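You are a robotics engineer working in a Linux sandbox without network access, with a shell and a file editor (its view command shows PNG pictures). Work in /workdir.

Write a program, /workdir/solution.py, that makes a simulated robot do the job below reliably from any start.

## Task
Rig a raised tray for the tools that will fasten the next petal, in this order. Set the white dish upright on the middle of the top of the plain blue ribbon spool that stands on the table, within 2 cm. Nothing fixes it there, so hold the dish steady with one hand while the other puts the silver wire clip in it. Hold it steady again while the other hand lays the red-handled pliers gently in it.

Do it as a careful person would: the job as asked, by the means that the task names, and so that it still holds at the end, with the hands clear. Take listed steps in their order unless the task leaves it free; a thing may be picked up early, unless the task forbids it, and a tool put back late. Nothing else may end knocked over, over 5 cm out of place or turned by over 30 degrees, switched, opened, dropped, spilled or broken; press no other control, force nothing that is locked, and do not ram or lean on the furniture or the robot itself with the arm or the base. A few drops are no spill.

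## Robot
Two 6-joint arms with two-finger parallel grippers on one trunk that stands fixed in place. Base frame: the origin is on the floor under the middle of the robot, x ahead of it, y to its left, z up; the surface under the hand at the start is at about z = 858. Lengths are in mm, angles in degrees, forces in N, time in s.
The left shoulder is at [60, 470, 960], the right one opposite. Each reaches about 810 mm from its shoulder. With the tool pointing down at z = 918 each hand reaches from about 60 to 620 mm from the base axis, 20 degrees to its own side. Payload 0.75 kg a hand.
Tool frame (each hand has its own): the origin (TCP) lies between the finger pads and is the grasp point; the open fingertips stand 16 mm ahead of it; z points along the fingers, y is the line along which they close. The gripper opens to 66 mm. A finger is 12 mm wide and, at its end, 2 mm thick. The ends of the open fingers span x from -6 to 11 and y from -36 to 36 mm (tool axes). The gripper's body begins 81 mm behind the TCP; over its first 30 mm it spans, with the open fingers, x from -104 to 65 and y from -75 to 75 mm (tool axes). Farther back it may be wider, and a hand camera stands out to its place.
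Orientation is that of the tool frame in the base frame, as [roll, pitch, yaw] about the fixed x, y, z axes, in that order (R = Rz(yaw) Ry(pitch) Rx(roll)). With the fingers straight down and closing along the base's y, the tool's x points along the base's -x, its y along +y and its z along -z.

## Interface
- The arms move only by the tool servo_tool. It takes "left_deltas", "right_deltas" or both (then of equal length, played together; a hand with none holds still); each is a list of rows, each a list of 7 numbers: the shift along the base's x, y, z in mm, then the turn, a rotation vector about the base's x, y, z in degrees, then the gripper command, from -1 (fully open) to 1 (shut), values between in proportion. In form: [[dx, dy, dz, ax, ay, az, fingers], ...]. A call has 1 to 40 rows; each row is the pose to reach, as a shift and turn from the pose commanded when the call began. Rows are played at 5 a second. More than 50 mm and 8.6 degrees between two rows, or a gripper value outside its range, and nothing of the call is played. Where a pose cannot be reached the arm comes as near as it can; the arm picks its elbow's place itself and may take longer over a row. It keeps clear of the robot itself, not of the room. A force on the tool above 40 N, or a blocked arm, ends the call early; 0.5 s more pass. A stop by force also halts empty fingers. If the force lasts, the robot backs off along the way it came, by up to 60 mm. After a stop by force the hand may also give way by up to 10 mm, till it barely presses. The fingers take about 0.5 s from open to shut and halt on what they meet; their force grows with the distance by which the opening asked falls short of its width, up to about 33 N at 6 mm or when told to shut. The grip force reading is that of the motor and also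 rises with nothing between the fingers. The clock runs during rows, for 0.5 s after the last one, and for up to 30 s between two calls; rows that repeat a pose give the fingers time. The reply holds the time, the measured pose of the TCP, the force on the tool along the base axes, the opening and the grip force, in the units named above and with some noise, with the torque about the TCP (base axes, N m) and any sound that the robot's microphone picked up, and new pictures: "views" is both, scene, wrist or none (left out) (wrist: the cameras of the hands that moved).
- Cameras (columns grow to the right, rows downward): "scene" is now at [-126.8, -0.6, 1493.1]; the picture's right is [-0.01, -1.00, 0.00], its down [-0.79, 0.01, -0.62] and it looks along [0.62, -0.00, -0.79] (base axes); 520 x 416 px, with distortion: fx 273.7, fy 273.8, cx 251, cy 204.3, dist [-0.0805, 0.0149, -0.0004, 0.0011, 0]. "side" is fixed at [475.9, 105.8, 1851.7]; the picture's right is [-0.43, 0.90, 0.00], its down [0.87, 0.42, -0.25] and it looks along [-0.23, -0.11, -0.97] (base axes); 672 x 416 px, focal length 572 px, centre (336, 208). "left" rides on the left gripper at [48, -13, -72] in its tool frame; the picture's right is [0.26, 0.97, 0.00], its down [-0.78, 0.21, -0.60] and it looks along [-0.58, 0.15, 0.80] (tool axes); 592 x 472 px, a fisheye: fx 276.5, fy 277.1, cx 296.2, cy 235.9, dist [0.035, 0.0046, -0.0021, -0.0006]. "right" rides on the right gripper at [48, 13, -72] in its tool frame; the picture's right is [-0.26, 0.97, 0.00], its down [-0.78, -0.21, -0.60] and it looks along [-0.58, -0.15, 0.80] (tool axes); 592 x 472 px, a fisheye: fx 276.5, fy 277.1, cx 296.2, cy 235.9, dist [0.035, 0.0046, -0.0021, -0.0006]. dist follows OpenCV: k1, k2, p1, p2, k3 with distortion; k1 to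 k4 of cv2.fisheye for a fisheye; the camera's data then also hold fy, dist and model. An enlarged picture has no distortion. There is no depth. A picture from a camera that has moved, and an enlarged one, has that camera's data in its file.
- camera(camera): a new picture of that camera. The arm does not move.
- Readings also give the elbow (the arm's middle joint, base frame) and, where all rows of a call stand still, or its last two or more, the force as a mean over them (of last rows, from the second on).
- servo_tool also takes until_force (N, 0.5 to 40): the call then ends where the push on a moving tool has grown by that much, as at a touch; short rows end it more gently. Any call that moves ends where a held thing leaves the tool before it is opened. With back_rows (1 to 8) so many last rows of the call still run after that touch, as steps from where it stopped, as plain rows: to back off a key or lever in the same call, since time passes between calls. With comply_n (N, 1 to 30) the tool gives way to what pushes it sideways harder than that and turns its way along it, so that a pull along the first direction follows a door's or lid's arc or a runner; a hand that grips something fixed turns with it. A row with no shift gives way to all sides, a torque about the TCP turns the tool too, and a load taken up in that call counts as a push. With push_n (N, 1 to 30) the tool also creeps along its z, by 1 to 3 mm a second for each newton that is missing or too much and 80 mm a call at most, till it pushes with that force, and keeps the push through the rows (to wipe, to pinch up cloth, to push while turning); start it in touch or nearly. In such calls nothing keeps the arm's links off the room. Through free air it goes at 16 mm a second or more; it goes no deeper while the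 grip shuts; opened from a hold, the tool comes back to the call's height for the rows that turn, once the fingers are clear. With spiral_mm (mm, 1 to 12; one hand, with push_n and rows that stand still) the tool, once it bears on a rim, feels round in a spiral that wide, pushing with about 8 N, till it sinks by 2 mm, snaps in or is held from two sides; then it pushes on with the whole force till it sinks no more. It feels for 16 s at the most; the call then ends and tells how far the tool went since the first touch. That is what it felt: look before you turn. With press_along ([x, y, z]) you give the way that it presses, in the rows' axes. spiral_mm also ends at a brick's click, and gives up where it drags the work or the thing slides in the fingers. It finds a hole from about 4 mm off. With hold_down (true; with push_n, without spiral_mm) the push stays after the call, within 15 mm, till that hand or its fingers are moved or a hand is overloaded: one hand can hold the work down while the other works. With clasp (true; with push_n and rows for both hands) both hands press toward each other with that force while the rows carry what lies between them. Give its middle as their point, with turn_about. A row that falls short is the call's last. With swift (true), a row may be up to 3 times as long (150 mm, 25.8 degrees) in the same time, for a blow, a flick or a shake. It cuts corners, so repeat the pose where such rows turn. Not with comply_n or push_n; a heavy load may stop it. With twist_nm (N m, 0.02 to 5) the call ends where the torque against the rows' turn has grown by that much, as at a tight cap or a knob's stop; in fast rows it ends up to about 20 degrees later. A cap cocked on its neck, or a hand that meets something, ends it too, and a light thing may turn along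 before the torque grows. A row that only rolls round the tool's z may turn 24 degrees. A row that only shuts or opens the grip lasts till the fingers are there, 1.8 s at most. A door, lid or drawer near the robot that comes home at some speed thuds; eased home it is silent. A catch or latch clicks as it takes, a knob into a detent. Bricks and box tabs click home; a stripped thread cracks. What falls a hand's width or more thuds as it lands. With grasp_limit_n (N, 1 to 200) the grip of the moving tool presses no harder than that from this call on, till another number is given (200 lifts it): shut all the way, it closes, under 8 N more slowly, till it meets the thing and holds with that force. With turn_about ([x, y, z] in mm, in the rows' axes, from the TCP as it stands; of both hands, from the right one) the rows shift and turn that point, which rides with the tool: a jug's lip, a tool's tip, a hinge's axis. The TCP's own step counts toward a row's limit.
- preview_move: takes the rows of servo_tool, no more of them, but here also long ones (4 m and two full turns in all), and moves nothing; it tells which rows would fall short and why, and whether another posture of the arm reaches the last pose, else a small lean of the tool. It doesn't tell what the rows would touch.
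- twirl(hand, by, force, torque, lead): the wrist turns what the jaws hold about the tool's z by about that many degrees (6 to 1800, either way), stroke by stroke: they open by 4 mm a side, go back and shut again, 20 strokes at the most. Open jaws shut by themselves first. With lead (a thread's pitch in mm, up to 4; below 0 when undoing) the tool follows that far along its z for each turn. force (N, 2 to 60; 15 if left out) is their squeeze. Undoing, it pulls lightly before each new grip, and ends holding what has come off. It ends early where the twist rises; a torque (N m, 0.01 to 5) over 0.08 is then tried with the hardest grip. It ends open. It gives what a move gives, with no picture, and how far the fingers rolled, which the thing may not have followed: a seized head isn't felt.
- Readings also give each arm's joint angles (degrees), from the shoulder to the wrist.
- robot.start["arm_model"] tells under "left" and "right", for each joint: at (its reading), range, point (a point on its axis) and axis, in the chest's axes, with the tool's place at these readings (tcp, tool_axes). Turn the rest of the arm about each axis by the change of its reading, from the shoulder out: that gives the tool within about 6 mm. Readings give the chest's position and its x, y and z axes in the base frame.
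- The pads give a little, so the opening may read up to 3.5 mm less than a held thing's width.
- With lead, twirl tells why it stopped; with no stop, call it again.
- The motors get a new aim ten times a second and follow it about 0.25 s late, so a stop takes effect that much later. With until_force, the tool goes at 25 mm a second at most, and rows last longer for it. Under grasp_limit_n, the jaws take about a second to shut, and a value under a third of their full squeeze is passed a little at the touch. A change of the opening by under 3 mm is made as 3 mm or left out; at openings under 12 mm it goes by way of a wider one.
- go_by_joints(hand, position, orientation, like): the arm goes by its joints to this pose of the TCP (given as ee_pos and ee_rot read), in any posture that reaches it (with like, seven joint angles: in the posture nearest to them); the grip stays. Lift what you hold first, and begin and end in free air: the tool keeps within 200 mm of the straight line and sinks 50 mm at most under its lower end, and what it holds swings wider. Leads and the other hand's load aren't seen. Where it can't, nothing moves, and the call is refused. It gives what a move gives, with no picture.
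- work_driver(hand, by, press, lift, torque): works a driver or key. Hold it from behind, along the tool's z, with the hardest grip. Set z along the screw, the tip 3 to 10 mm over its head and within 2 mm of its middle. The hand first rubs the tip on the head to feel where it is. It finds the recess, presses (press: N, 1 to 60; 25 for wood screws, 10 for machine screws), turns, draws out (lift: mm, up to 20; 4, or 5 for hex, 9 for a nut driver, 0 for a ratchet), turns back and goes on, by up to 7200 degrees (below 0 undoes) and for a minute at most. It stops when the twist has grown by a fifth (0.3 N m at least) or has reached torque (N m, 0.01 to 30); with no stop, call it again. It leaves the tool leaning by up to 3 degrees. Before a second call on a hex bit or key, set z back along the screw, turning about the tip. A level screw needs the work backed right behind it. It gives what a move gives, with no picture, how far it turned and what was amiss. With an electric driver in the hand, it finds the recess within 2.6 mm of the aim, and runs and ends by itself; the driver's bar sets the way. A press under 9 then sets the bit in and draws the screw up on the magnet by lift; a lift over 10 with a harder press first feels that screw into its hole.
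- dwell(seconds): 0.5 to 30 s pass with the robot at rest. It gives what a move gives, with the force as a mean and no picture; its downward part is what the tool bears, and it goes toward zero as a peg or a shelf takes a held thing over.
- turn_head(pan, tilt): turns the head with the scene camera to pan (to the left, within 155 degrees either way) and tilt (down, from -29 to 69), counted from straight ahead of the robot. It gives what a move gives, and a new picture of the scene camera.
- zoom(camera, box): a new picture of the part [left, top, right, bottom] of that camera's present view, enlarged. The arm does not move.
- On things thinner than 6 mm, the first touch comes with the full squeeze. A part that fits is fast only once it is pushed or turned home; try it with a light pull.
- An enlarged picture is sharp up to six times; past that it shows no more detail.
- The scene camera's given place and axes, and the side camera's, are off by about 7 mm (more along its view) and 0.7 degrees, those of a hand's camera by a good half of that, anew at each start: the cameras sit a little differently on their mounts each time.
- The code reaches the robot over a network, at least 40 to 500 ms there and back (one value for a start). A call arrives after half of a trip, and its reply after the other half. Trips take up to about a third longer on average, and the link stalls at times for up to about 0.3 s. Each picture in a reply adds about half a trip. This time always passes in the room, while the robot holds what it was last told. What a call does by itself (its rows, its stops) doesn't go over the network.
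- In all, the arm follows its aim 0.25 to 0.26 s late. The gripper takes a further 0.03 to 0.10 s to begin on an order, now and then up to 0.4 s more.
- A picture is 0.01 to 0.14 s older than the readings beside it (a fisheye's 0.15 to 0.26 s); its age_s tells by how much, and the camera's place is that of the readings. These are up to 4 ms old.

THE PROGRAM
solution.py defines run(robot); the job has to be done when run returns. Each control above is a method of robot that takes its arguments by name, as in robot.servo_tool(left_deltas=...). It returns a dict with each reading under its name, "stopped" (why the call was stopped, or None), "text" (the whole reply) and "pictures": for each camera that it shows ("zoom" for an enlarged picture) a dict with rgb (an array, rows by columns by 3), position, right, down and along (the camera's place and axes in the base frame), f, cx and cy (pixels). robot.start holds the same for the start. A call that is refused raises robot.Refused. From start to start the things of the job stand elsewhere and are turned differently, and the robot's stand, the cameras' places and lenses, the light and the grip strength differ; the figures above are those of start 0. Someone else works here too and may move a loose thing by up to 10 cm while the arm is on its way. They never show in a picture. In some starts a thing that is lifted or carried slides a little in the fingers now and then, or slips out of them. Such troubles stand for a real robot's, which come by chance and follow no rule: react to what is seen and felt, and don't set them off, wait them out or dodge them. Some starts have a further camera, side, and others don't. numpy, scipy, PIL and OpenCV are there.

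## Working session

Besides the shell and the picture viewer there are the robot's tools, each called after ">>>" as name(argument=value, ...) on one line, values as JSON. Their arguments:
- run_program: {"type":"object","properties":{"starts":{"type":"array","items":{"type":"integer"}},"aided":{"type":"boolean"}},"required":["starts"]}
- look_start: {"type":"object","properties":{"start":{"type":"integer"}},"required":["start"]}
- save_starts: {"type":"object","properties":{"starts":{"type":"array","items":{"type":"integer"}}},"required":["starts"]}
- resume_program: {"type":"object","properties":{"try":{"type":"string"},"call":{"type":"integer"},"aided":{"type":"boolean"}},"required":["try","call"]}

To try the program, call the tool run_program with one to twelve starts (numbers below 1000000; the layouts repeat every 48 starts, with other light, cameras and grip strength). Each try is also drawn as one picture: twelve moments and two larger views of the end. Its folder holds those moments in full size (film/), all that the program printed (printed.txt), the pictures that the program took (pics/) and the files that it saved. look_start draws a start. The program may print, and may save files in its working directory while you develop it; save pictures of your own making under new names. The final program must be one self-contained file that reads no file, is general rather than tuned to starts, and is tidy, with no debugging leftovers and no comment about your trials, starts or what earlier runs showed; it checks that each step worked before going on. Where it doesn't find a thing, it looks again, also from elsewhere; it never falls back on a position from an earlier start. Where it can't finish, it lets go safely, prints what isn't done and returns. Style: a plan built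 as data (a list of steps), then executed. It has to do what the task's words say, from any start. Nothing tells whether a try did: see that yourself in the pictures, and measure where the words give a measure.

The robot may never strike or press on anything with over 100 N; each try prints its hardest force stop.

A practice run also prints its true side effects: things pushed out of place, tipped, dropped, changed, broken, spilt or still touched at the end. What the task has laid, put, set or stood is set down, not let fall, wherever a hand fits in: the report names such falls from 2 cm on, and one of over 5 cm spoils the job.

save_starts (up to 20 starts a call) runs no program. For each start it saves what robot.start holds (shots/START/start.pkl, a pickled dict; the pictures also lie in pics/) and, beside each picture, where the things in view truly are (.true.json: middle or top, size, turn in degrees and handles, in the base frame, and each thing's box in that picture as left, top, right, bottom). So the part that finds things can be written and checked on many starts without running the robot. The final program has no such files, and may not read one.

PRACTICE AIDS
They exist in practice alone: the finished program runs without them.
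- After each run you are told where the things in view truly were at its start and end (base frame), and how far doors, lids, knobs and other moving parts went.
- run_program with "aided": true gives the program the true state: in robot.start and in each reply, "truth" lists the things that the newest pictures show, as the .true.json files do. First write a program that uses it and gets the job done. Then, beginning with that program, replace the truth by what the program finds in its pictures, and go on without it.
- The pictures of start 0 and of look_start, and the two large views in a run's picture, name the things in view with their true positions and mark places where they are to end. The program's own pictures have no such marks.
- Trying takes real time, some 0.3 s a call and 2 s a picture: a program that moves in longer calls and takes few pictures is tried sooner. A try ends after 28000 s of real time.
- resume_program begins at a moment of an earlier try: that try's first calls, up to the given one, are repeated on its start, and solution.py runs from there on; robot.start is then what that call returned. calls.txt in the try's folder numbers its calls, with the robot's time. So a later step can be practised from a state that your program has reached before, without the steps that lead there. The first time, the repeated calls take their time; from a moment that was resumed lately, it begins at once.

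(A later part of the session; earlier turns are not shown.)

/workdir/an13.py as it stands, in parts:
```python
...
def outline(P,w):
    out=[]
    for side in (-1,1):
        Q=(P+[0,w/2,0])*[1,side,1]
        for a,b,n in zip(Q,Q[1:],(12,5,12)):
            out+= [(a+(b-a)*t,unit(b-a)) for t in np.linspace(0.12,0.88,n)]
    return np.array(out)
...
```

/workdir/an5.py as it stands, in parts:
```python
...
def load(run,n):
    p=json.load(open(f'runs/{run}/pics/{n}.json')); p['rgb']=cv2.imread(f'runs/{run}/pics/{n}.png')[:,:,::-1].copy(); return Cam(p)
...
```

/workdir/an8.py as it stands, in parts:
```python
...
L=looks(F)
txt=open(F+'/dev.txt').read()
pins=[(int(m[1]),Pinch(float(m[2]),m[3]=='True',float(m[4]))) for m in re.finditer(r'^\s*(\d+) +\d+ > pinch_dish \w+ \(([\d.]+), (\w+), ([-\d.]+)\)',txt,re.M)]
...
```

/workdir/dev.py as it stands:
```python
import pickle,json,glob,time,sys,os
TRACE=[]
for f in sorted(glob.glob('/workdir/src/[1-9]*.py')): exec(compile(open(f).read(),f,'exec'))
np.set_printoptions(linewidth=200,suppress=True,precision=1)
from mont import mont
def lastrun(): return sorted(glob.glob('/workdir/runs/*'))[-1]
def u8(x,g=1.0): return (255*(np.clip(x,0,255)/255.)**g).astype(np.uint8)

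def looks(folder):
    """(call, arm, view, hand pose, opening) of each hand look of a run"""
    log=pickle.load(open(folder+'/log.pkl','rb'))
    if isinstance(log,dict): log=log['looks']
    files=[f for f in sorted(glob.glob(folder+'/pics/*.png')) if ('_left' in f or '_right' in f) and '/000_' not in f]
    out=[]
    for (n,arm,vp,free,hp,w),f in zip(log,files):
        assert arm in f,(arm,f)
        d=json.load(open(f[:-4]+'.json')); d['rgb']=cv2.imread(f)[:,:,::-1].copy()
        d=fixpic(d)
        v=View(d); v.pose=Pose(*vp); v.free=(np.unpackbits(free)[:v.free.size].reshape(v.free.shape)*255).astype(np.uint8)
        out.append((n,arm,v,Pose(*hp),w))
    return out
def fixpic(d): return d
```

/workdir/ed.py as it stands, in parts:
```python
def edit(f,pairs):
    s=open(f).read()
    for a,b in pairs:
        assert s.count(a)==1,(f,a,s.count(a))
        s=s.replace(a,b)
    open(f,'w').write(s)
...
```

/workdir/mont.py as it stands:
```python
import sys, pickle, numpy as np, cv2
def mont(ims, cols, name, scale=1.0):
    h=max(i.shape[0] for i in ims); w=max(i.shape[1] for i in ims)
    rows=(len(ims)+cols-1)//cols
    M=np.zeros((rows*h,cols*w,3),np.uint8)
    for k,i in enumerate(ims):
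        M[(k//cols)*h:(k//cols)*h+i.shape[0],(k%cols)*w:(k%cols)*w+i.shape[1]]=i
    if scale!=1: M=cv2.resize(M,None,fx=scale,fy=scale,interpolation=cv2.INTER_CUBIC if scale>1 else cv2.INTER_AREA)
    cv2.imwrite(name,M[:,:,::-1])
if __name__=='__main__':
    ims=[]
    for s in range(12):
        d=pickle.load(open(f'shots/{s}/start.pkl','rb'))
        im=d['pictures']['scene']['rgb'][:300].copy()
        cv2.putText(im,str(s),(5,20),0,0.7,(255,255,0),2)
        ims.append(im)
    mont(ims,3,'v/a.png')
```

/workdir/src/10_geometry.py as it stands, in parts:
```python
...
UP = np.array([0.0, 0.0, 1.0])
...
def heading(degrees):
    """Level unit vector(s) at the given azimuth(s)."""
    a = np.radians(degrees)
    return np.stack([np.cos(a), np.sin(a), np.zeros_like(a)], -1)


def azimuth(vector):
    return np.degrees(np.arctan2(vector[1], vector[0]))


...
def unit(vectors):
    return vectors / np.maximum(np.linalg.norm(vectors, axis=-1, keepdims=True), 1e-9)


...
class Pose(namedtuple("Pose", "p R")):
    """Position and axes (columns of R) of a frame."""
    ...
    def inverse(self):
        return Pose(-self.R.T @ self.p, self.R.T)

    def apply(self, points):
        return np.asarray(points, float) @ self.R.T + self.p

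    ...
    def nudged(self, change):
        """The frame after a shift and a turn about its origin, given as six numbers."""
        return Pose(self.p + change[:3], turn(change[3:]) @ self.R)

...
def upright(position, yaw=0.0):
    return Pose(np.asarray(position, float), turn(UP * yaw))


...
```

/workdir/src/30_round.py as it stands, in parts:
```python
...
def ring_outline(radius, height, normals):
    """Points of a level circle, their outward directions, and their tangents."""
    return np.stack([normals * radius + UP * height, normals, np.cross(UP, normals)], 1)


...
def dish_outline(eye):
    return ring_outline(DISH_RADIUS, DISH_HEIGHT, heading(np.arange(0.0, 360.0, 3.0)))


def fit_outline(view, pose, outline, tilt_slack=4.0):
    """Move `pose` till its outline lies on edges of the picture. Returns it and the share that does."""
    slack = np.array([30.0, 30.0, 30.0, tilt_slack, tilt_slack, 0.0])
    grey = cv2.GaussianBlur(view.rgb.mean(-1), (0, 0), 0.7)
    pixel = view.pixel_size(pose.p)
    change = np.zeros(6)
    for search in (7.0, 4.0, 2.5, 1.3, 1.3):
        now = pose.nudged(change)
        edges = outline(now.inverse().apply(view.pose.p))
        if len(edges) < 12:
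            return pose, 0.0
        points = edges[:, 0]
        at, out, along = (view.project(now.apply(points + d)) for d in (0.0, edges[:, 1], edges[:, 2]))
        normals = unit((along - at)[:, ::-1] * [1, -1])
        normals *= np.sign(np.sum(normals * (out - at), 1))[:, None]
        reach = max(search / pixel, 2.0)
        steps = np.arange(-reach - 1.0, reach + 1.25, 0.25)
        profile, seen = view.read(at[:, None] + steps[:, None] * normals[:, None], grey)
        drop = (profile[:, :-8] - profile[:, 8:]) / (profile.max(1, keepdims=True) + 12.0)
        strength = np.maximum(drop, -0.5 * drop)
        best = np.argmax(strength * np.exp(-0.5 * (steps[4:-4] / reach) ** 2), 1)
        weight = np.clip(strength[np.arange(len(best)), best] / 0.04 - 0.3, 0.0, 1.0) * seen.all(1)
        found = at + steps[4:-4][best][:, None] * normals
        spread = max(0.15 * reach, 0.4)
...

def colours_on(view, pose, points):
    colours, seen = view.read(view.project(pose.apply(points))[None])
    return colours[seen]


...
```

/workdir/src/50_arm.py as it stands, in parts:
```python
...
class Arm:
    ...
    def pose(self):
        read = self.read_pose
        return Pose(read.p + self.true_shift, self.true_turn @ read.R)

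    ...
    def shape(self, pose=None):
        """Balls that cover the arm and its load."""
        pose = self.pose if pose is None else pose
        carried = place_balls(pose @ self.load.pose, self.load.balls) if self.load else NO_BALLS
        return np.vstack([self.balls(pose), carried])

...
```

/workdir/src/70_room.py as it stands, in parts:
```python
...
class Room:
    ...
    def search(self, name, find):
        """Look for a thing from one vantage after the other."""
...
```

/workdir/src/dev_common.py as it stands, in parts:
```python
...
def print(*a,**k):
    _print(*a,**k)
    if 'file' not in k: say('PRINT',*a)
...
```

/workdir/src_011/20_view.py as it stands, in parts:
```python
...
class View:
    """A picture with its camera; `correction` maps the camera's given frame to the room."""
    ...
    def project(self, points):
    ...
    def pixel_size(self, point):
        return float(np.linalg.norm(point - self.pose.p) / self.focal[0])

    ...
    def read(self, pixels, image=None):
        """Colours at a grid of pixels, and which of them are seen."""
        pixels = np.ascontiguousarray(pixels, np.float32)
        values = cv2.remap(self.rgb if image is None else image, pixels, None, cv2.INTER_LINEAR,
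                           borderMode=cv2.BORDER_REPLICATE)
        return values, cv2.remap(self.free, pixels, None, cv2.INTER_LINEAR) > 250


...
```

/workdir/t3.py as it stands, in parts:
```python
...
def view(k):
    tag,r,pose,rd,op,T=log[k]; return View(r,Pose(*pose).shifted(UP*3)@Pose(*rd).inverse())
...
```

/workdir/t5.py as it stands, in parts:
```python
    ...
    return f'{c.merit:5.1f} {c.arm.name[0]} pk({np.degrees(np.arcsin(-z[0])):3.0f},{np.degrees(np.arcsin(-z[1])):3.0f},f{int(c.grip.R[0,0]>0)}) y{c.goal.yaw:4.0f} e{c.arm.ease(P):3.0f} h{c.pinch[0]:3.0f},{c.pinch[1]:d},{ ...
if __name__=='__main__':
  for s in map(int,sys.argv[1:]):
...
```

View /workdir/v/a.png

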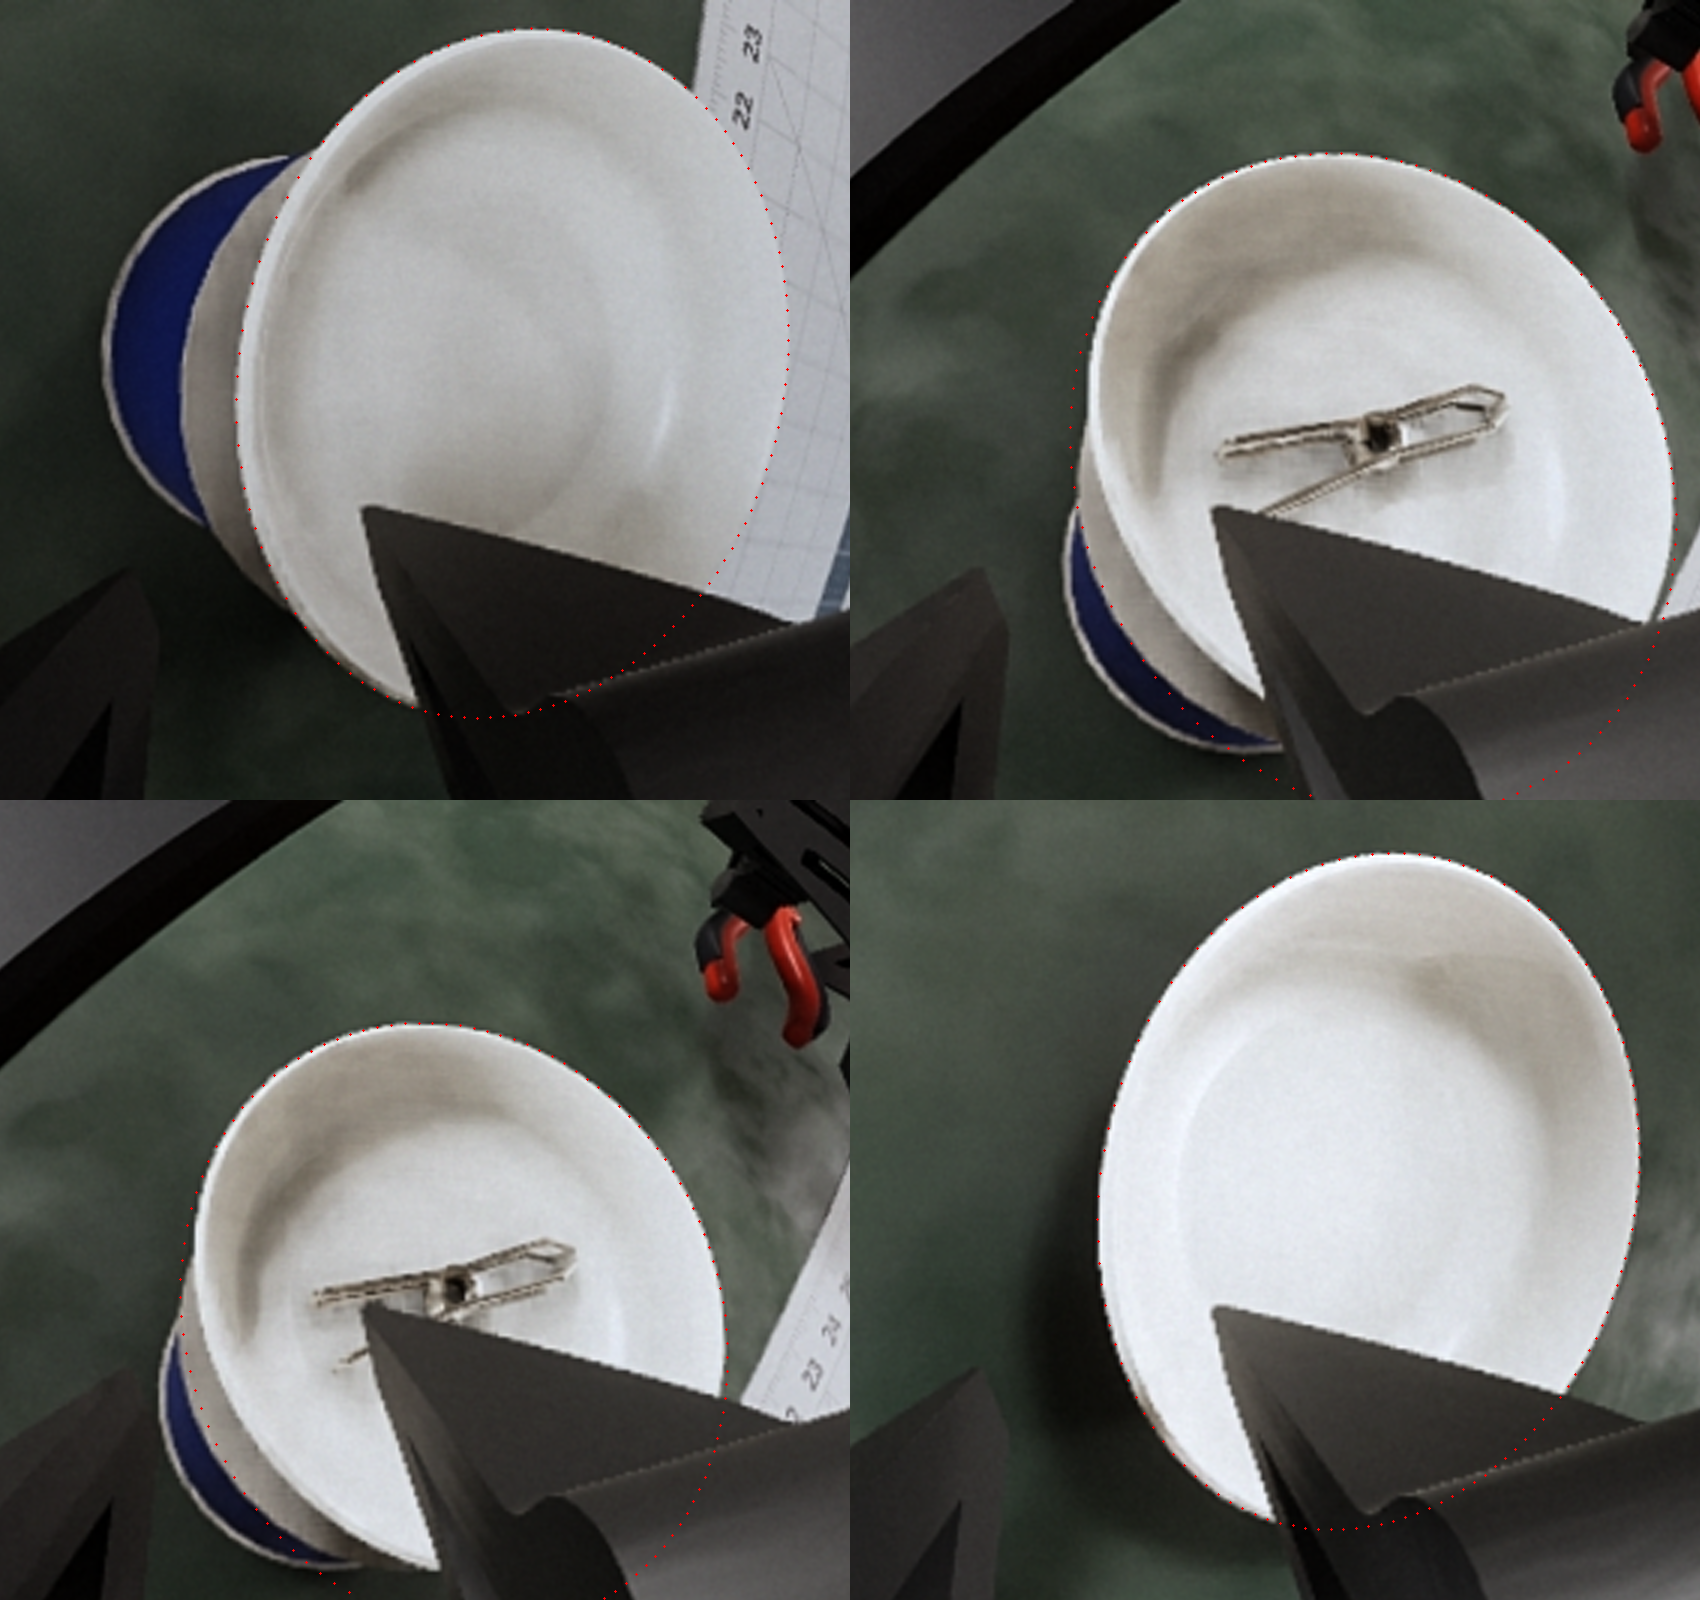

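```bash
cd /workdir; cp -r src src_013; cat ed.py; ls runs; cat > /tmp/new30.py <<'EOF'
def edge_field(view):
    """Thin edges, weak and strong alike, as vectors at twice the angle of their normals."""
    down, right = np.gradient(cv2.GaussianBlur(np.log(view.rgb + 25.0), (0, 0), 1.0), axis=(0, 1))
    field = np.dstack([np.mean(right * right - down * down, -1), np.mean(2.0 * right * down, -1)])
    slope = np.sqrt(np.linalg.norm(field, axis=-1))
    ridge = (slope > 1.08 * cv2.GaussianBlur(slope, (0, 0), 1.5)) & (view.free > 0)
    return field * (ridge / (slope ** 2 + 0.008 ** 2))[..., None]


def seek_outline(view, expected, outline, reach, tilt_slack):
    """Poses about `reach` mm around the expected one at which an outline follows edges, with the share that does."""
    edges = outline(expected.inverse().apply(view.pose.p))[::2]
    if len(edges) < 8:
        return []
    points = expected.apply(edges[:, 0])
    middle = upright(points.mean(0))
    normals = outline_normals(view, expected, edges)
    doubled = np.c_[normals[:, 0] ** 2 - normals[:, 1] ** 2, 2.0 * normals[:, 0] * normals[:, 1]]
    slack = np.array([reach, reach, reach, tilt_slack, tilt_slack, 1e-6])
    field, pixel, chance = edge_field(view), view.pixel_size(middle.p), np.random.default_rng(0)

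    def rate(changes, image):
        flat = changes.reshape(-1, 1, 6)
        moved = points + flat[..., :3] + np.cross(np.radians(flat[..., 3:]), points - middle.p)
        scores = np.mean(np.sum(view.read(view.project(moved), image)[0] * doubled, -1), -1)
        return scores.reshape(changes.shape[:-1]) * np.exp(-0.02 * np.sum((changes / slack) ** 2, -1))

    changes = chance.normal(size=(100, 60, 6)) * slack
    for blur, kept in ((2.2, 100), (1.4, 40), (0.8, 16), (0.4, 8)):
        image = cv2.GaussianBlur(field, (0, 0), max(blur / pixel, 0.7))
        for _ in range(4):
            scores = rate(changes, image)
            best = changes[np.arange(len(scores)), scores.argmax(1)][np.argsort(-scores.max(1))[:kept]]
            steps = chance.normal(size=(len(best), 1200 // len(best), 6)) * np.minimum(blur, slack / 2)
            changes = best[:, None] + steps * np.linspace(0.0, 1.0, steps.shape[1])[:, None]
    distinct = [change for i, change in enumerate(best) if np.all(np.abs(best[:i] - change).max(1) > 2.0)]
    return [fit_outline(view, middle.nudged(change) @ middle.inverse() @ expected, outline, tilt_slack, (1.5, 1.0))
            for change in distinct[:3]]
EOF
python3 - <<'EOF'
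from ed import *
new=open('/tmp/new30.py').read()
edit('src/30_round.py',[
('def fit_outline(view, pose, outline, tilt_slack=4.0):','''def outline_normals(view, pose, edges):
    """The outward directions of an outline in the picture."""
    at, out, along = (view.project(pose.apply(edges[:, 0] + step)) for step in (0.0, edges[:, 1], edges[:, 2]))
    normals = unit((along - at)[:, ::-1] * [1, -1])
    return normals * np.sign(np.sum(normals * (out - at), 1))[:, None]


def fit_outline(view, pose, outline, tilt_slack=4.0, searches=(7.0, 4.0, 2.5, 1.3, 1.3)):'''),
('for search in (7.0, 4.0, 2.5, 1.3, 1.3):','for search in searches:'),
('''        at, out, along = (view.project(now.apply(points + d)) for d in (0.0, edges[:, 1], edges[:, 2]))
        normals = unit((along - at)[:, ::-1] * [1, -1])
        normals *= np.sign(np.sum(normals * (out - at), 1))[:, None]
''','''        at, normals = view.project(now.apply(points)), outline_normals(view, now, edges)
'''),
('def colours_on(',new+'\n\ndef colours_on(')])
EOF
cat > t8.py <<'EOF'
from dev import *
import re
def cases(folder):
    """hand looks with a dish fit in the log"""
    txt=open(folder+'/dev.txt').read().split('\n'); truth={}; T={}; kind={}
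    for l in txt:
        m=re.match(r' *(\d+) +\d+ +TRUE (\w+) \((.*)\) (\S+) (\S+)',l)
        if m: T[m[2]]=np.array(eval(m[3]))
        m=re.match(r' *(\d+) +\d+ +(find_dish|follow_dish) ',l)
        if m: kind[int(m[1])]=m[2]; truth[int(m[1])]=dict(T)
        m=re.search(r'spool <\[ *(\S+) +(\S+) ',l)
        if m and 'off' in l and 'frame' not in T: T['frame']=np.array([float(m[1]),float(m[2]),892])-T['spool']
    for n,arm,v,hp,w in looks(folder):
        if n in kind: yield n,v,hp,upright(truth[n]['dish']+truth[n]['frame']-UP*17),kind[n]
if __name__=='__main__':
  rng=np.random.default_rng(1); ims=[]
  for f in sys.argv[1:]:
    for n,v,hp,ex,kind in cases(f):
        t=time.time(); r=seek_outline(v,ex,dish_outline,10.,4.); t=time.time()-t
        p,s=max(r,key=lambda a:a[1]); out=[]
        for k in range(4):
            e=ex.nudged(rng.normal(size=6)*[6,6,6,2,2,0]); q,s2=max(seek_outline(v,e,dish_outline,10.,4.),key=lambda a:a[1]); out.append('%.1f/%.2f'%(np.linalg.norm(q.apply(UP*33)-p.apply(UP*33)),s2))
        print(n,kind,p.p-ex.p,'t%.1f'%p.tilt,['%.2f'%a[1] for a in r],*out,'%.1fs'%t)
        im=u8(v.rgb,1.2).copy()
        for q in v.project(p.apply(dish_outline(0)[:,0])): cv2.circle(im,tuple(int(round(x)) for x in q),1,(255,0,0),-1)
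        cv2.putText(im,f'{n}',(135,20),0,0.6,(255,255,0),2); ims.append(im[:290,130:530])
  mont(ims,5,'v/a.png')
EOF
python3 t8.py runs/013_start0 runs/013_start22
```

```text
def edit(f,pairs):
    s=open(f).read()
    for a,b in pairs:
        assert s.count(a)==1,(f,a,s.count(a))
        s=s.replace(a,b)
    open(f,'w').write(s)
def between(f,a,b,new):
    s=open(f).read(); i=s.index(a); j=s.index(b,i) if b else len(s)
    open(f,'w').write(s[:i]+new+s[j:])
004_start0
005_start0
005_start2
005_start5
006_start0
007_start0
008_start0
008_start14
009_start0
010_start0
010_start22
011_start0
011_start22
012_start22
013_start0
013_start22
21 find_dish [ -3.7 -11.6  -5.1] t3.8 ['1.00'] 0.0/1.00 0.1/1.00 0.0/1.00 0.0/1.00 0.3s
28 find_dish [ -4.1 -12.6  -7.4] t3.9 ['1.00'] 0.0/1.00 0.0/1.00 0.0/1.00 0.0/1.00 0.2s
30 find_dish [ -4.7 -12.2   0.2] t0.3 ['1.00'] 0.2/1.00 0.0/1.00 0.1/1.00 0.1/1.00 0.2s
35 follow_dish [ -5.4 -12.9   1.2] t2.6 ['0.78'] 0.1/0.78 0.1/0.78 0.0/0.78 0.1/0.78 0.2s
40 follow_dish [-2.4 -5.5 -0.4] t0.3 ['0.78'] 0.1/0.78 0.2/0.78 0.1/0.78 0.0/0.78 0.2s
49 follow_dish [-2.8 -5.8  0.2] t0.3 ['0.79'] 0.1/0.79 0.1/0.79 0.1/0.81 0.1/0.81 0.2s
58 follow_dish [-2.3 -5.2 -0.2] t0.1 ['0.79'] 0.1/0.79 0.1/0.79 0.1/0.79 0.0/0.79 0.2s
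79 find_dish [ -4.4 -12.4  -0.3] t0.0 ['1.00'] 0.1/1.00 0.0/1.00 0.1/1.00 0.1/1.00 0.2s
81 find_dish [ -5.5 -12.5   0.2] t0.1 ['1.00'] 0.1/1.00 0.0/1.00 0.1/1.00 0.1/1.00 0.2s
86 follow_dish [ -4.5 -13.2   1.3] t4.1 ['0.92'] 0.1/0.92 0.1/0.92 0.1/0.92 0.5/0.95 0.2s
91 follow_dish [-3.1 -7.   1.5] t0.3 ['0.91'] 0.2/0.91 0.0/0.91 0.2/0.91 0.0/0.91 0.2s
93 follow_dish [-3.4 -4.3  7.5] t0.4 ['0.92'] 0.2/0.90 2.2/0.95 0.1/0.92 0.0/0.88 0.2s
123 find_dish [ 1.1  5.1 13.6] t5.3 ['0.95'] 0.1/0.95 1.5/0.95 0.0/0.95 0.0/0.95 0.2s
156 find_dish [ 1.2  4.7 13.9] t5.1 ['0.94'] 0.0/0.94 0.0/0.94 0.0/0.94 0.0/0.94 0.2s
158 find_dish [-4.4  1.9  0.4] t0.3 ['0.99'] 0.0/0.99 0.0/0.99 0.1/0.99 0.0/0.99 0.2s
166 follow_dish [ 0.7  1.9 -1.5] t1.8 ['0.67', '0.68'] 0.0/0.68 0.1/0.68 0.1/0.68 0.0/0.68 0.2s
400 find_dish [ -4.8  -9.3 -15.8] t3.8 ['1.00'] 0.1/1.00 0.0/1.00 0.1/1.00 0.1/1.00 0.2s
402 find_dish [-2.8  6.1 -6.5] t4.2 ['0.96'] 0.0/0.95 0.1/0.95 0.0/0.95 0.1/0.95 0.2s
412 follow_dish [-4.8 -2.3 -2.9] t10.1 ['0.63', '0.60', '0.64'] 24.4/0.73 20.5/0.65 20.0/0.63 22.3/0.71 0.3s
21 find_dish [-0.   8.7  5.8] t3.2 ['1.00'] 0.1/1.00 0.1/1.00 0.1/1.00 0.1/1.00 0.2s
23 find_dish [1.2 8.1 0.2] t0.3 ['1.00'] 0.1/1.00 0.0/1.00 0.0/1.00 0.0/1.00 0.2s
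28 follow_dish [2.  7.  0.3] t1.9 ['0.79'] 0.0/0.79 0.0/0.79 0.1/0.78 0.1/0.78 0.2s
33 follow_dish [-0.2  3.8 -0.8] t0.2 ['0.65'] 0.2/0.65 0.0/0.64 0.1/0.63 0.0/0.64 0.2s
35 follow_dish [ 2.   1.8 -1.9] t0.2 ['0.64'] 0.1/0.64 0.6/0.65 0.2/0.64 0.7/0.67 0.2s
63 find_dish [-1.8 -2.5 -1.6] t0.7 ['0.78'] 0.3/0.77 0.3/0.76 0.1/0.74 0.1/0.81 0.2s
65 find_dish [-2.1  1.3  0.8] t0.6 ['0.67', '0.68'] 0.1/0.69 4.9/0.67 0.3/0.73 0.8/0.68 0.2s
74 follow_dish [ 2.3 -2.7 -5.9] t2.4 ['0.89'] 0.1/0.90 0.0/0.90 0.0/0.90 0.0/0.90 0.2s
107 find_dish [ 1.5  3.  -7.9] t3.1 ['1.00', '0.93', '0.90'] 5.6/0.89 5.6/0.90 6.0/0.89 0.3/1.00 0.2s
109 find_dish [-1.4  1.9 -0.4] t0.9 ['0.94'] 0.1/0.94 0.1/0.94 0.3/0.92 0.0/0.94 0.2s
118 follow_dish [  5.8   2.2 -12. ] t7.0 ['0.64', '0.46'] 0.1/0.64 0.1/0.63 16.6/0.62 0.2/0.60 0.2s
```

View /workdir/v/a.png

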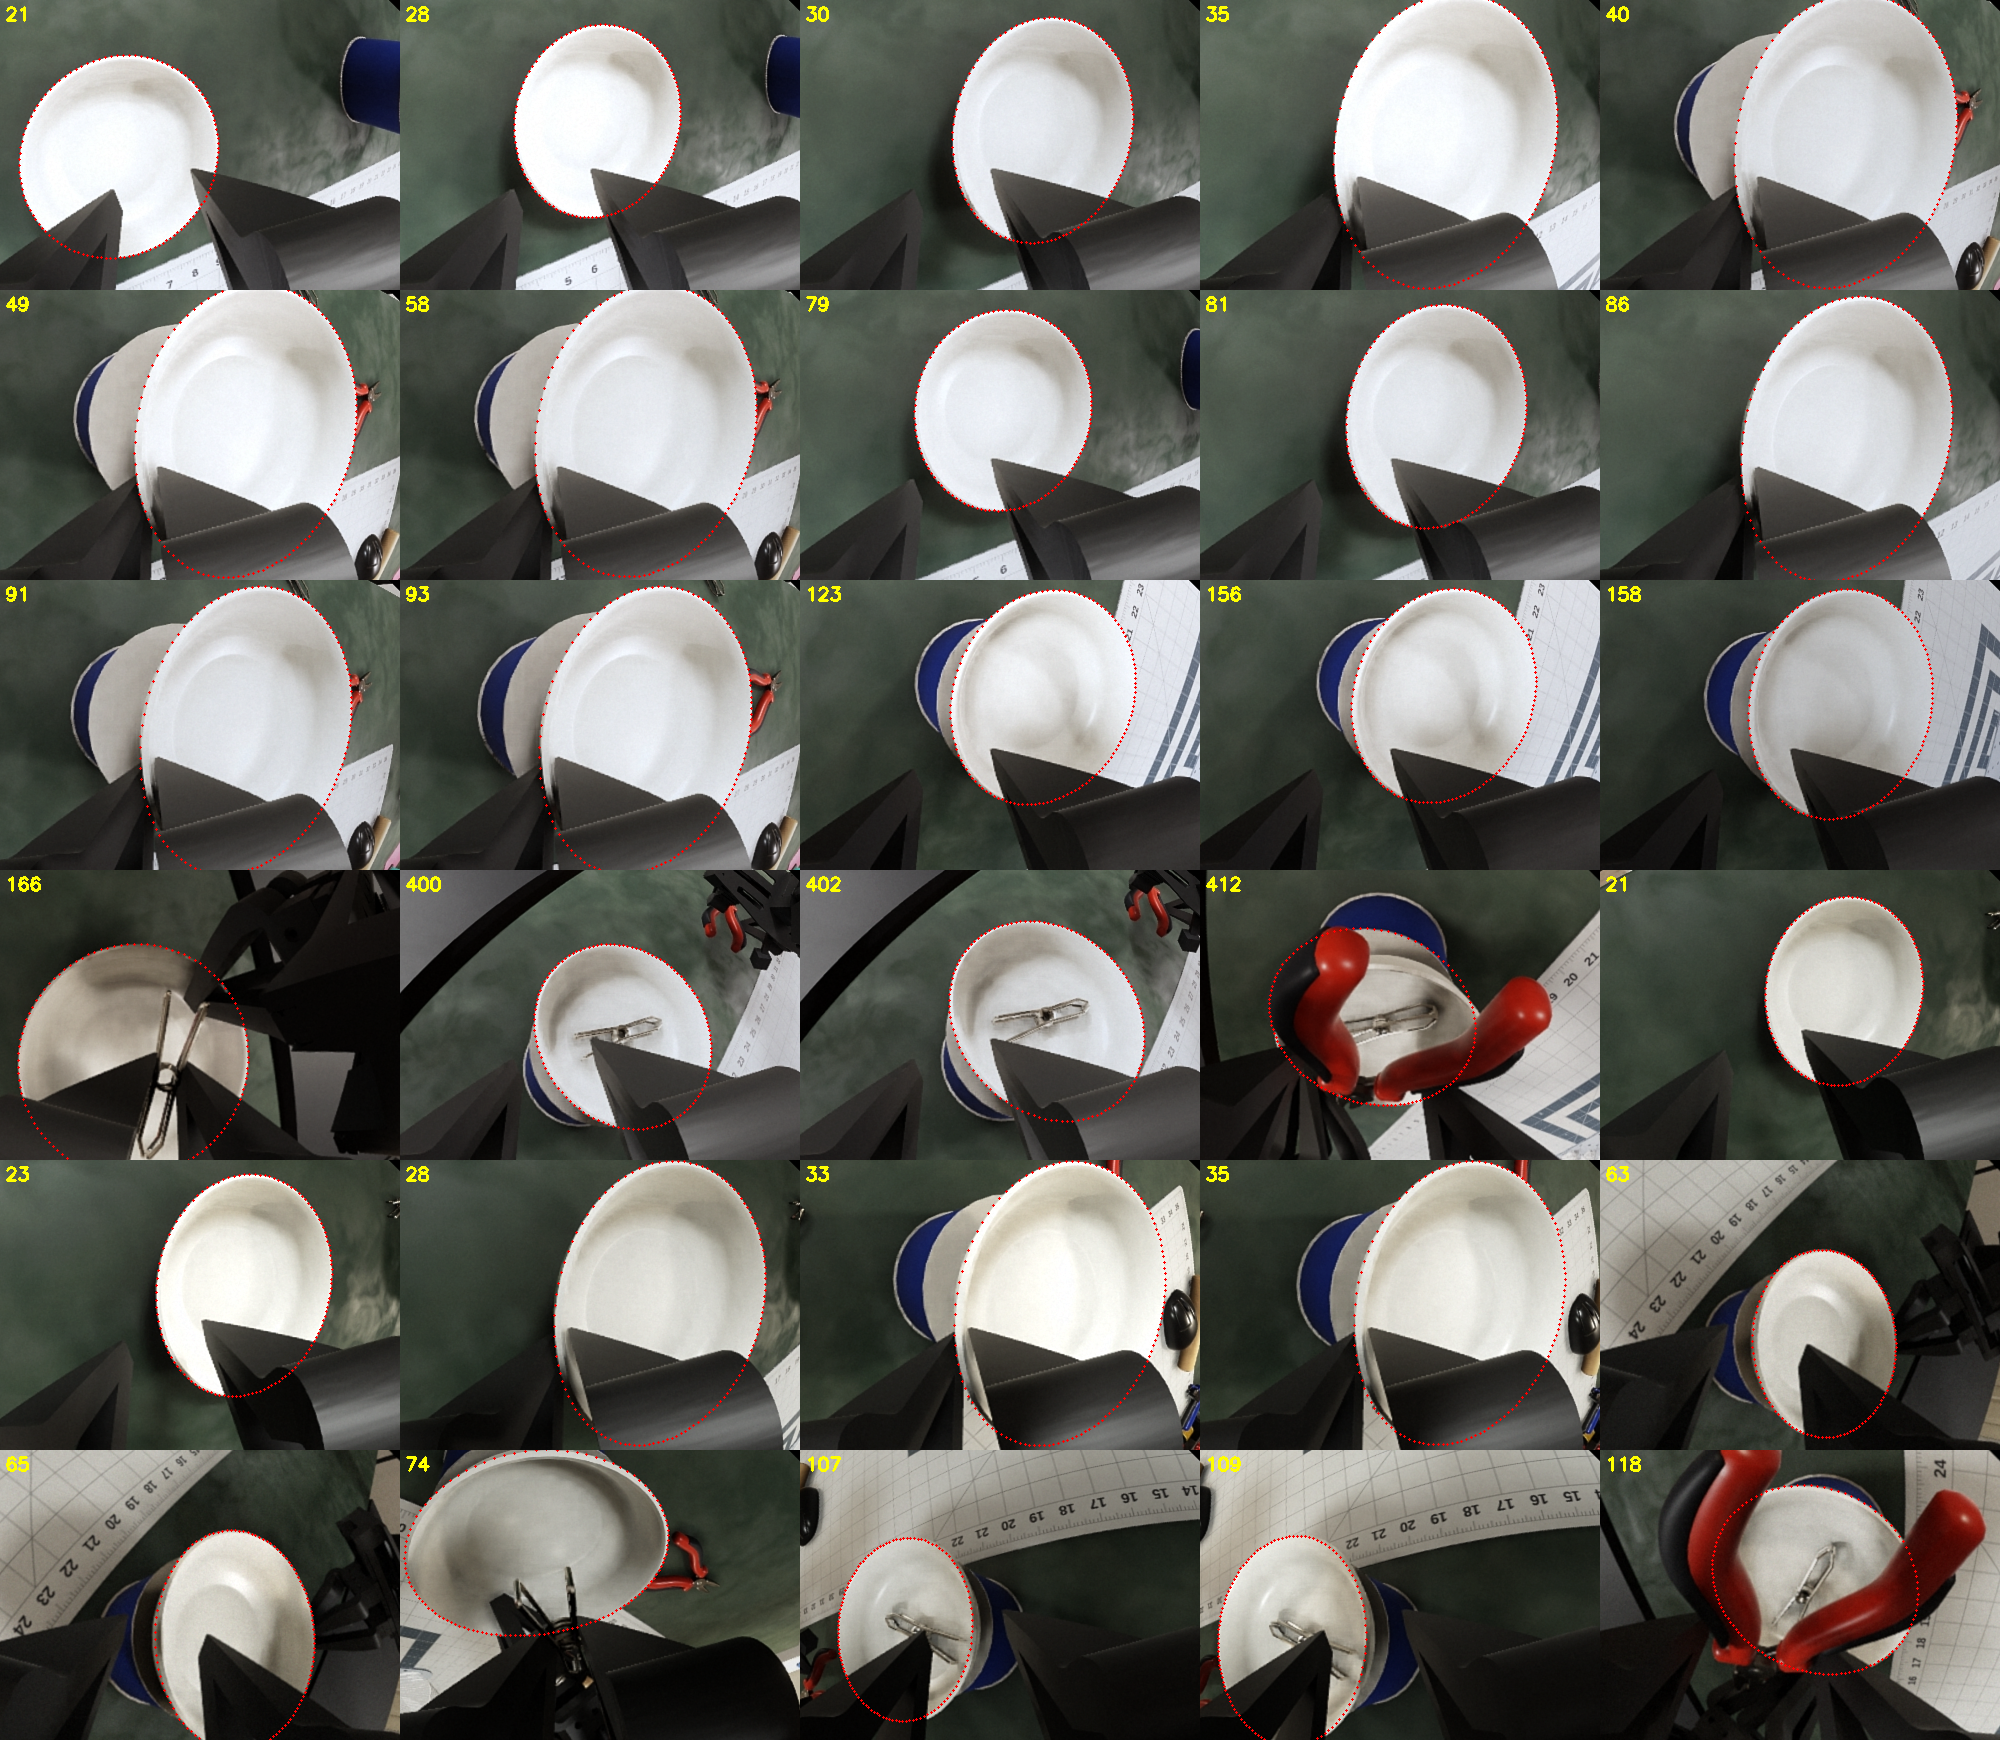

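```bash
cd /workdir; cat > t7.py <<'EOF'
from t8 import *
ims=[]
for f,ns in (('runs/013_start22',(63,65,74,107,109)),('runs/013_start0',(412,))):
  for n,v,hp,ex,kind in cases(f):
    if n not in ns: continue
    p,s=max(seek_outline(v,ex,dish_outline,10.,4.),key=lambda a:a[1])
    eye=p.inverse().apply(v.pose.p); near=v.project(p.apply(heading(azimuth(eye))*55+UP*28)); print(n,eye,s)
    if n==412: near=np.array([300,95.])
    x0,y0=(np.maximum(near-55,0)).astype(int); Z=6
    im=cv2.resize(u8(v.rgb[y0:y0+110,x0:x0+110],0.8),None,fx=Z,fy=Z,interpolation=cv2.INTER_CUBIC)
    for r,z,c in ((55,33,(255,0,0)),(55,28,(0,255,0)),(50,68-68,(0,255,255))):
        for q in v.project(p.apply(heading(np.arange(0,360,6.))*r+UP*z)): cv2.circle(im,tuple(int(round(x)) for x in (q-[x0,y0]+.5)*Z-.5),2,c,-1)
    cv2.putText(im,f'{n}',(5,20),0,0.6,(255,255,0),2); ims.append(im)
mont(ims,3,'v/a.png')
EOF
python3 t7.py
```

```text
63 [ 82.1  73.6 153. ] 0.782051282051282
65 [ 77.6  66.4 127.8] 0.6794871794871795
74 [-60.7 -69.  110.9] 0.8863636363636364
107 [ -27.7 -115.6  151.5] 1.0
109 [ -21.8 -107.2  131.1] 0.9358974358974359
412 [ -7.4  87.7 148.6] 0.6352941176470588
```

View /workdir/v/a.png

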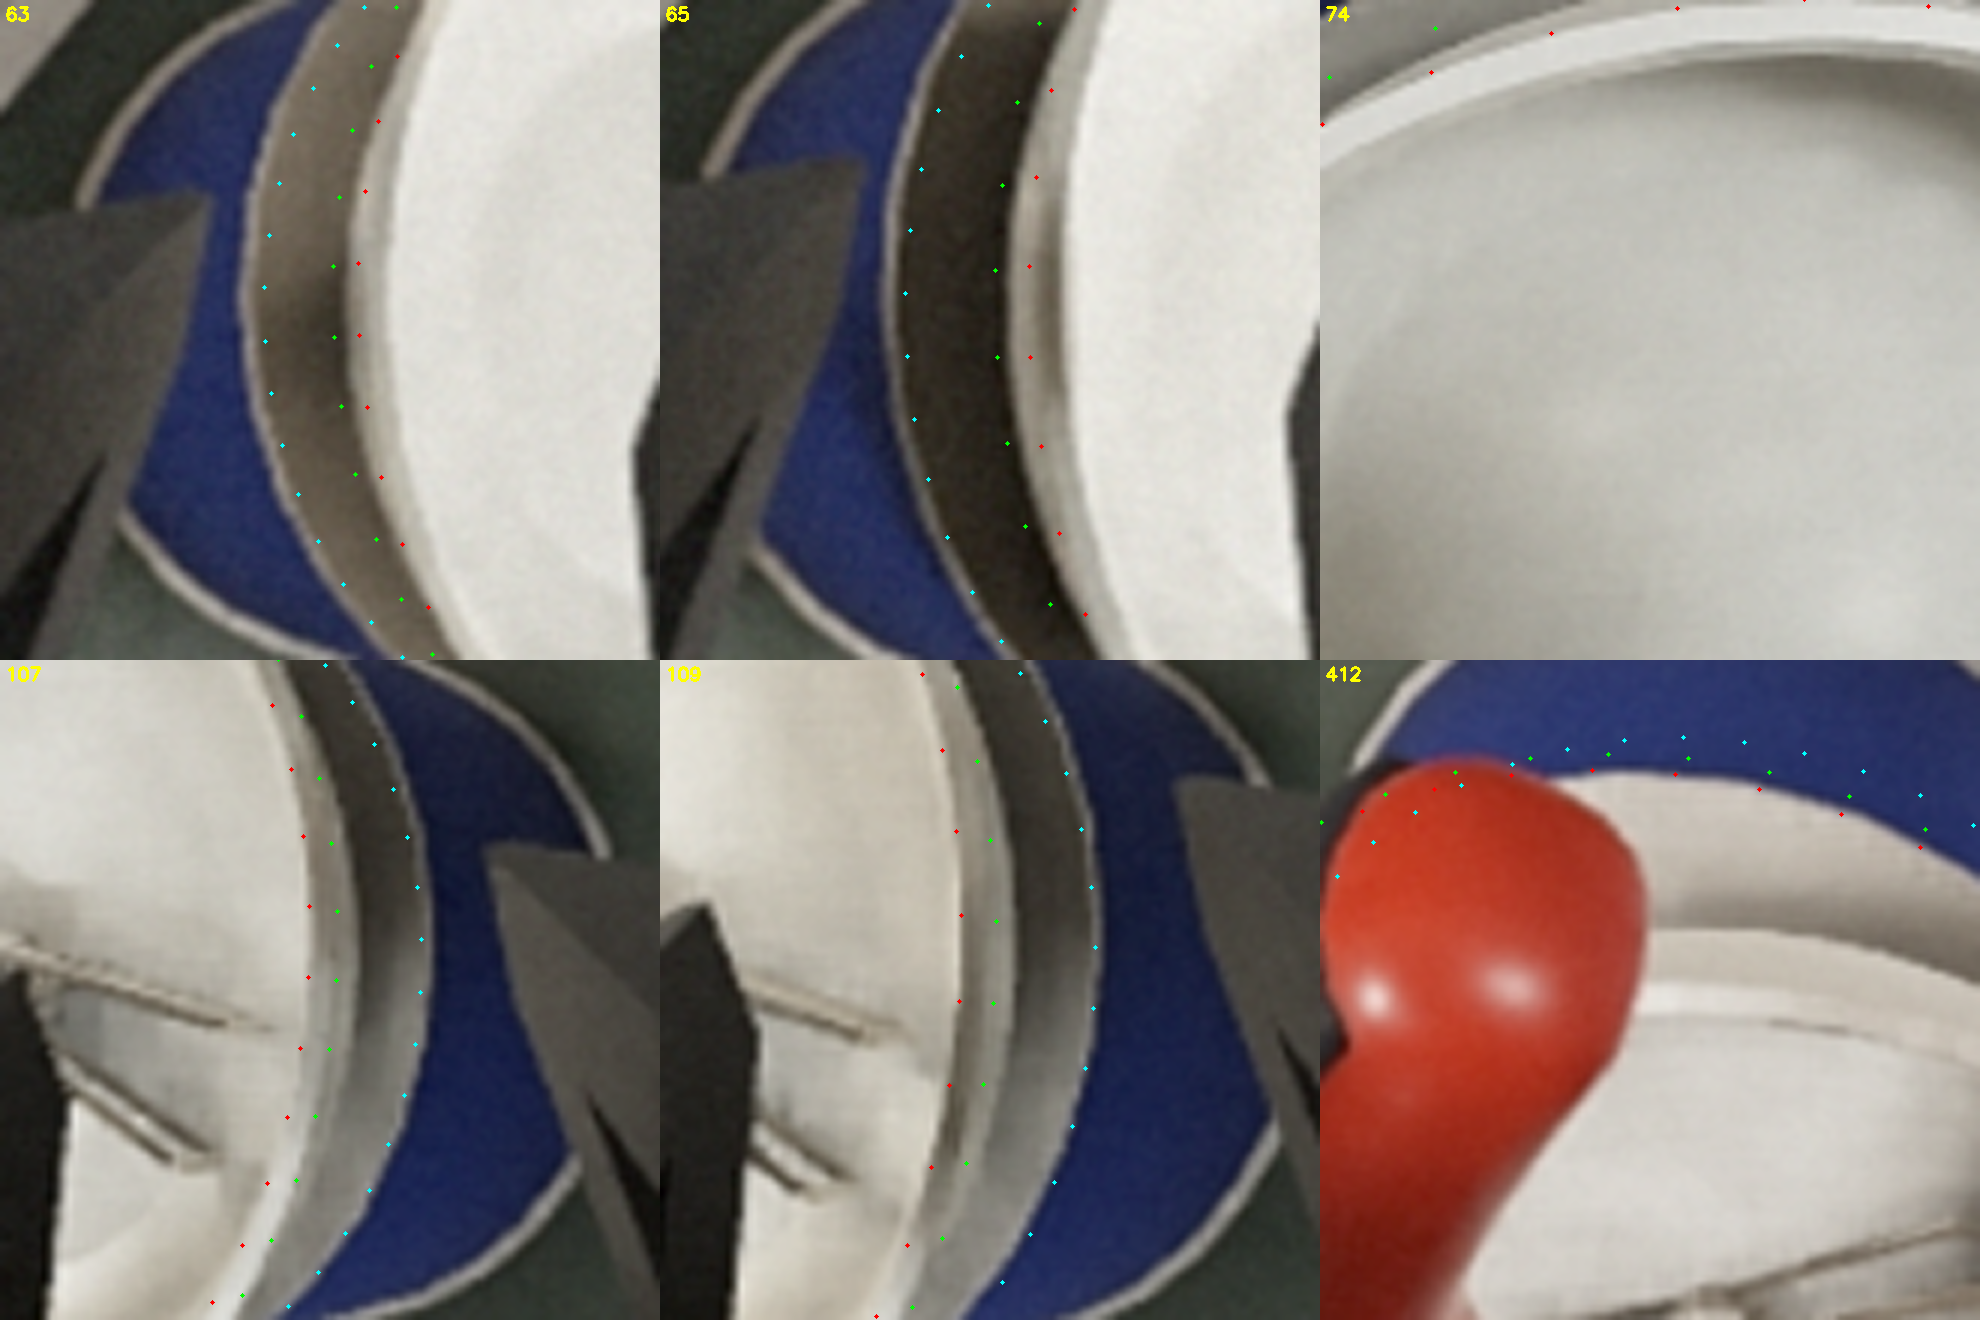

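```bash
cd /workdir; cat >> dev.py <<'EOF'

def zooms(folder):
    log=pickle.load(open(folder+'/log.pkl','rb'))['zooms']
    files=sorted(glob.glob(folder+'/pics/*_zoom.png')); out=[]
    for (n,vp,free,T),f in zip(log,files):
        d=json.load(open(f[:-4]+'.json')); d['rgb']=cv2.imread(f)[:,:,::-1].copy()
        v=View(d); v.pose=Pose(*vp); v.free=(np.unpackbits(free)[:v.free.size].reshape(v.free.shape)*255).astype(np.uint8)
        out.append((n,v,T))
    return out
EOF
cat > t7.py <<'EOF'
from t8 import *
def mk(rb,zb):
    def outline(eye):
        normals=heading(np.arange(0,360,3.)); out=normals@eye
        belly=(rb-out)/(eye[2]-zb)>(55-out)/(eye[2]-33)+0.008
        return np.concatenate([ring_outline(55,33,normals),ring_outline(rb,zb,normals[belly])])
    return outline
ims=[]; items=[]
for f,ns in (('runs/013_start22',(63,65,74,107,109)),('runs/013_start0',(158,402))):
  for n,v,hp,ex,kind in cases(f):
    if n in ns: items.append((n,v,ex))
for n,v,T in zooms('runs/013_start22'):
    if n==46: items.append((n,v,upright([440,97.8,926])))
for n,v,T in zooms('runs/013_start0'):
    if n==104: items.append((n,v,upright([385,46,926])))
for n,v,ex in items:
    o=mk(49.5,15.)
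    p,s=max(seek_outline(v,ex,o,10.,4.),key=lambda a:a[1])
    eye=p.inverse().apply(v.pose.p); near=v.project(p.apply(heading(azimuth(eye))*55+UP*28)); print(n,eye,s,p.p-ex.p,p.tilt,(np.hypot(*eye[:2])-55)/(eye[2]-33))
    x0,y0=(np.maximum(near-80,0)).astype(int); Z=4
    im=cv2.resize(u8(v.rgb[y0:y0+160,x0:x0+160],0.8),None,fx=Z,fy=Z,interpolation=cv2.INTER_CUBIC)
    for q in v.project(p.apply(o(eye)[:,0])): cv2.circle(im,tuple(int(round(x)) for x in (q-[x0,y0]+.5)*Z-.5),2,(255,0,0),-1)
    cv2.putText(im,f'{n}',(5,20),0,0.6,(255,255,0),2); ims.append(im)
mont(ims,3,'v/a.png')
EOF
python3 t7.py
```

```text
63 [ 84.1  79.2 147.8] 0.866738894907909 [-1.8 -2.1 -0.5] 2.1183001072938645 0.5270434906380514
65 [ 79.3  70.4 123.5] 0.8176438945669715 [-2.3  1.6  1.9] 2.5900815565846647 0.5646143731892808
74 [-62.2 -72.1 108.7] 0.8285714285714286 [ 2.7 -2.  -5.9] 3.7814960930625987 0.5313701509475425
107 [ -27.6 -115.6  151.1] 0.9047619047619048 [ 1.4  2.8 -7.8] 3.1721374588882854 0.5407884398937123
109 [ -21.7 -107.2  130.4] 0.9306930693069307 [-1.5  1.5 -0.1] 1.0566037062205662 0.5576778513860415
158 [-91.3   5.8 130.3] 0.9080459770114943 [-4.4  1.9  0.5] 0.34857001225699524 0.374574924238429
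402 [-18.3 -81.9 149.6] 0.9615384615384616 [-2.8  6.1 -6.5] 4.197005577364617 0.24840917477577765
46 [-543.5  -98.3  565.3] 0.7581699346405228 [ 0.1 -0.4 -1.3] 0.9631263987008759 0.9342561435251157
104 [-489.7  -45.4  558.7] 0.7880794701986755 [-0.1  0.3  0.2] 0.6687621484421292 0.8309568641765582
```

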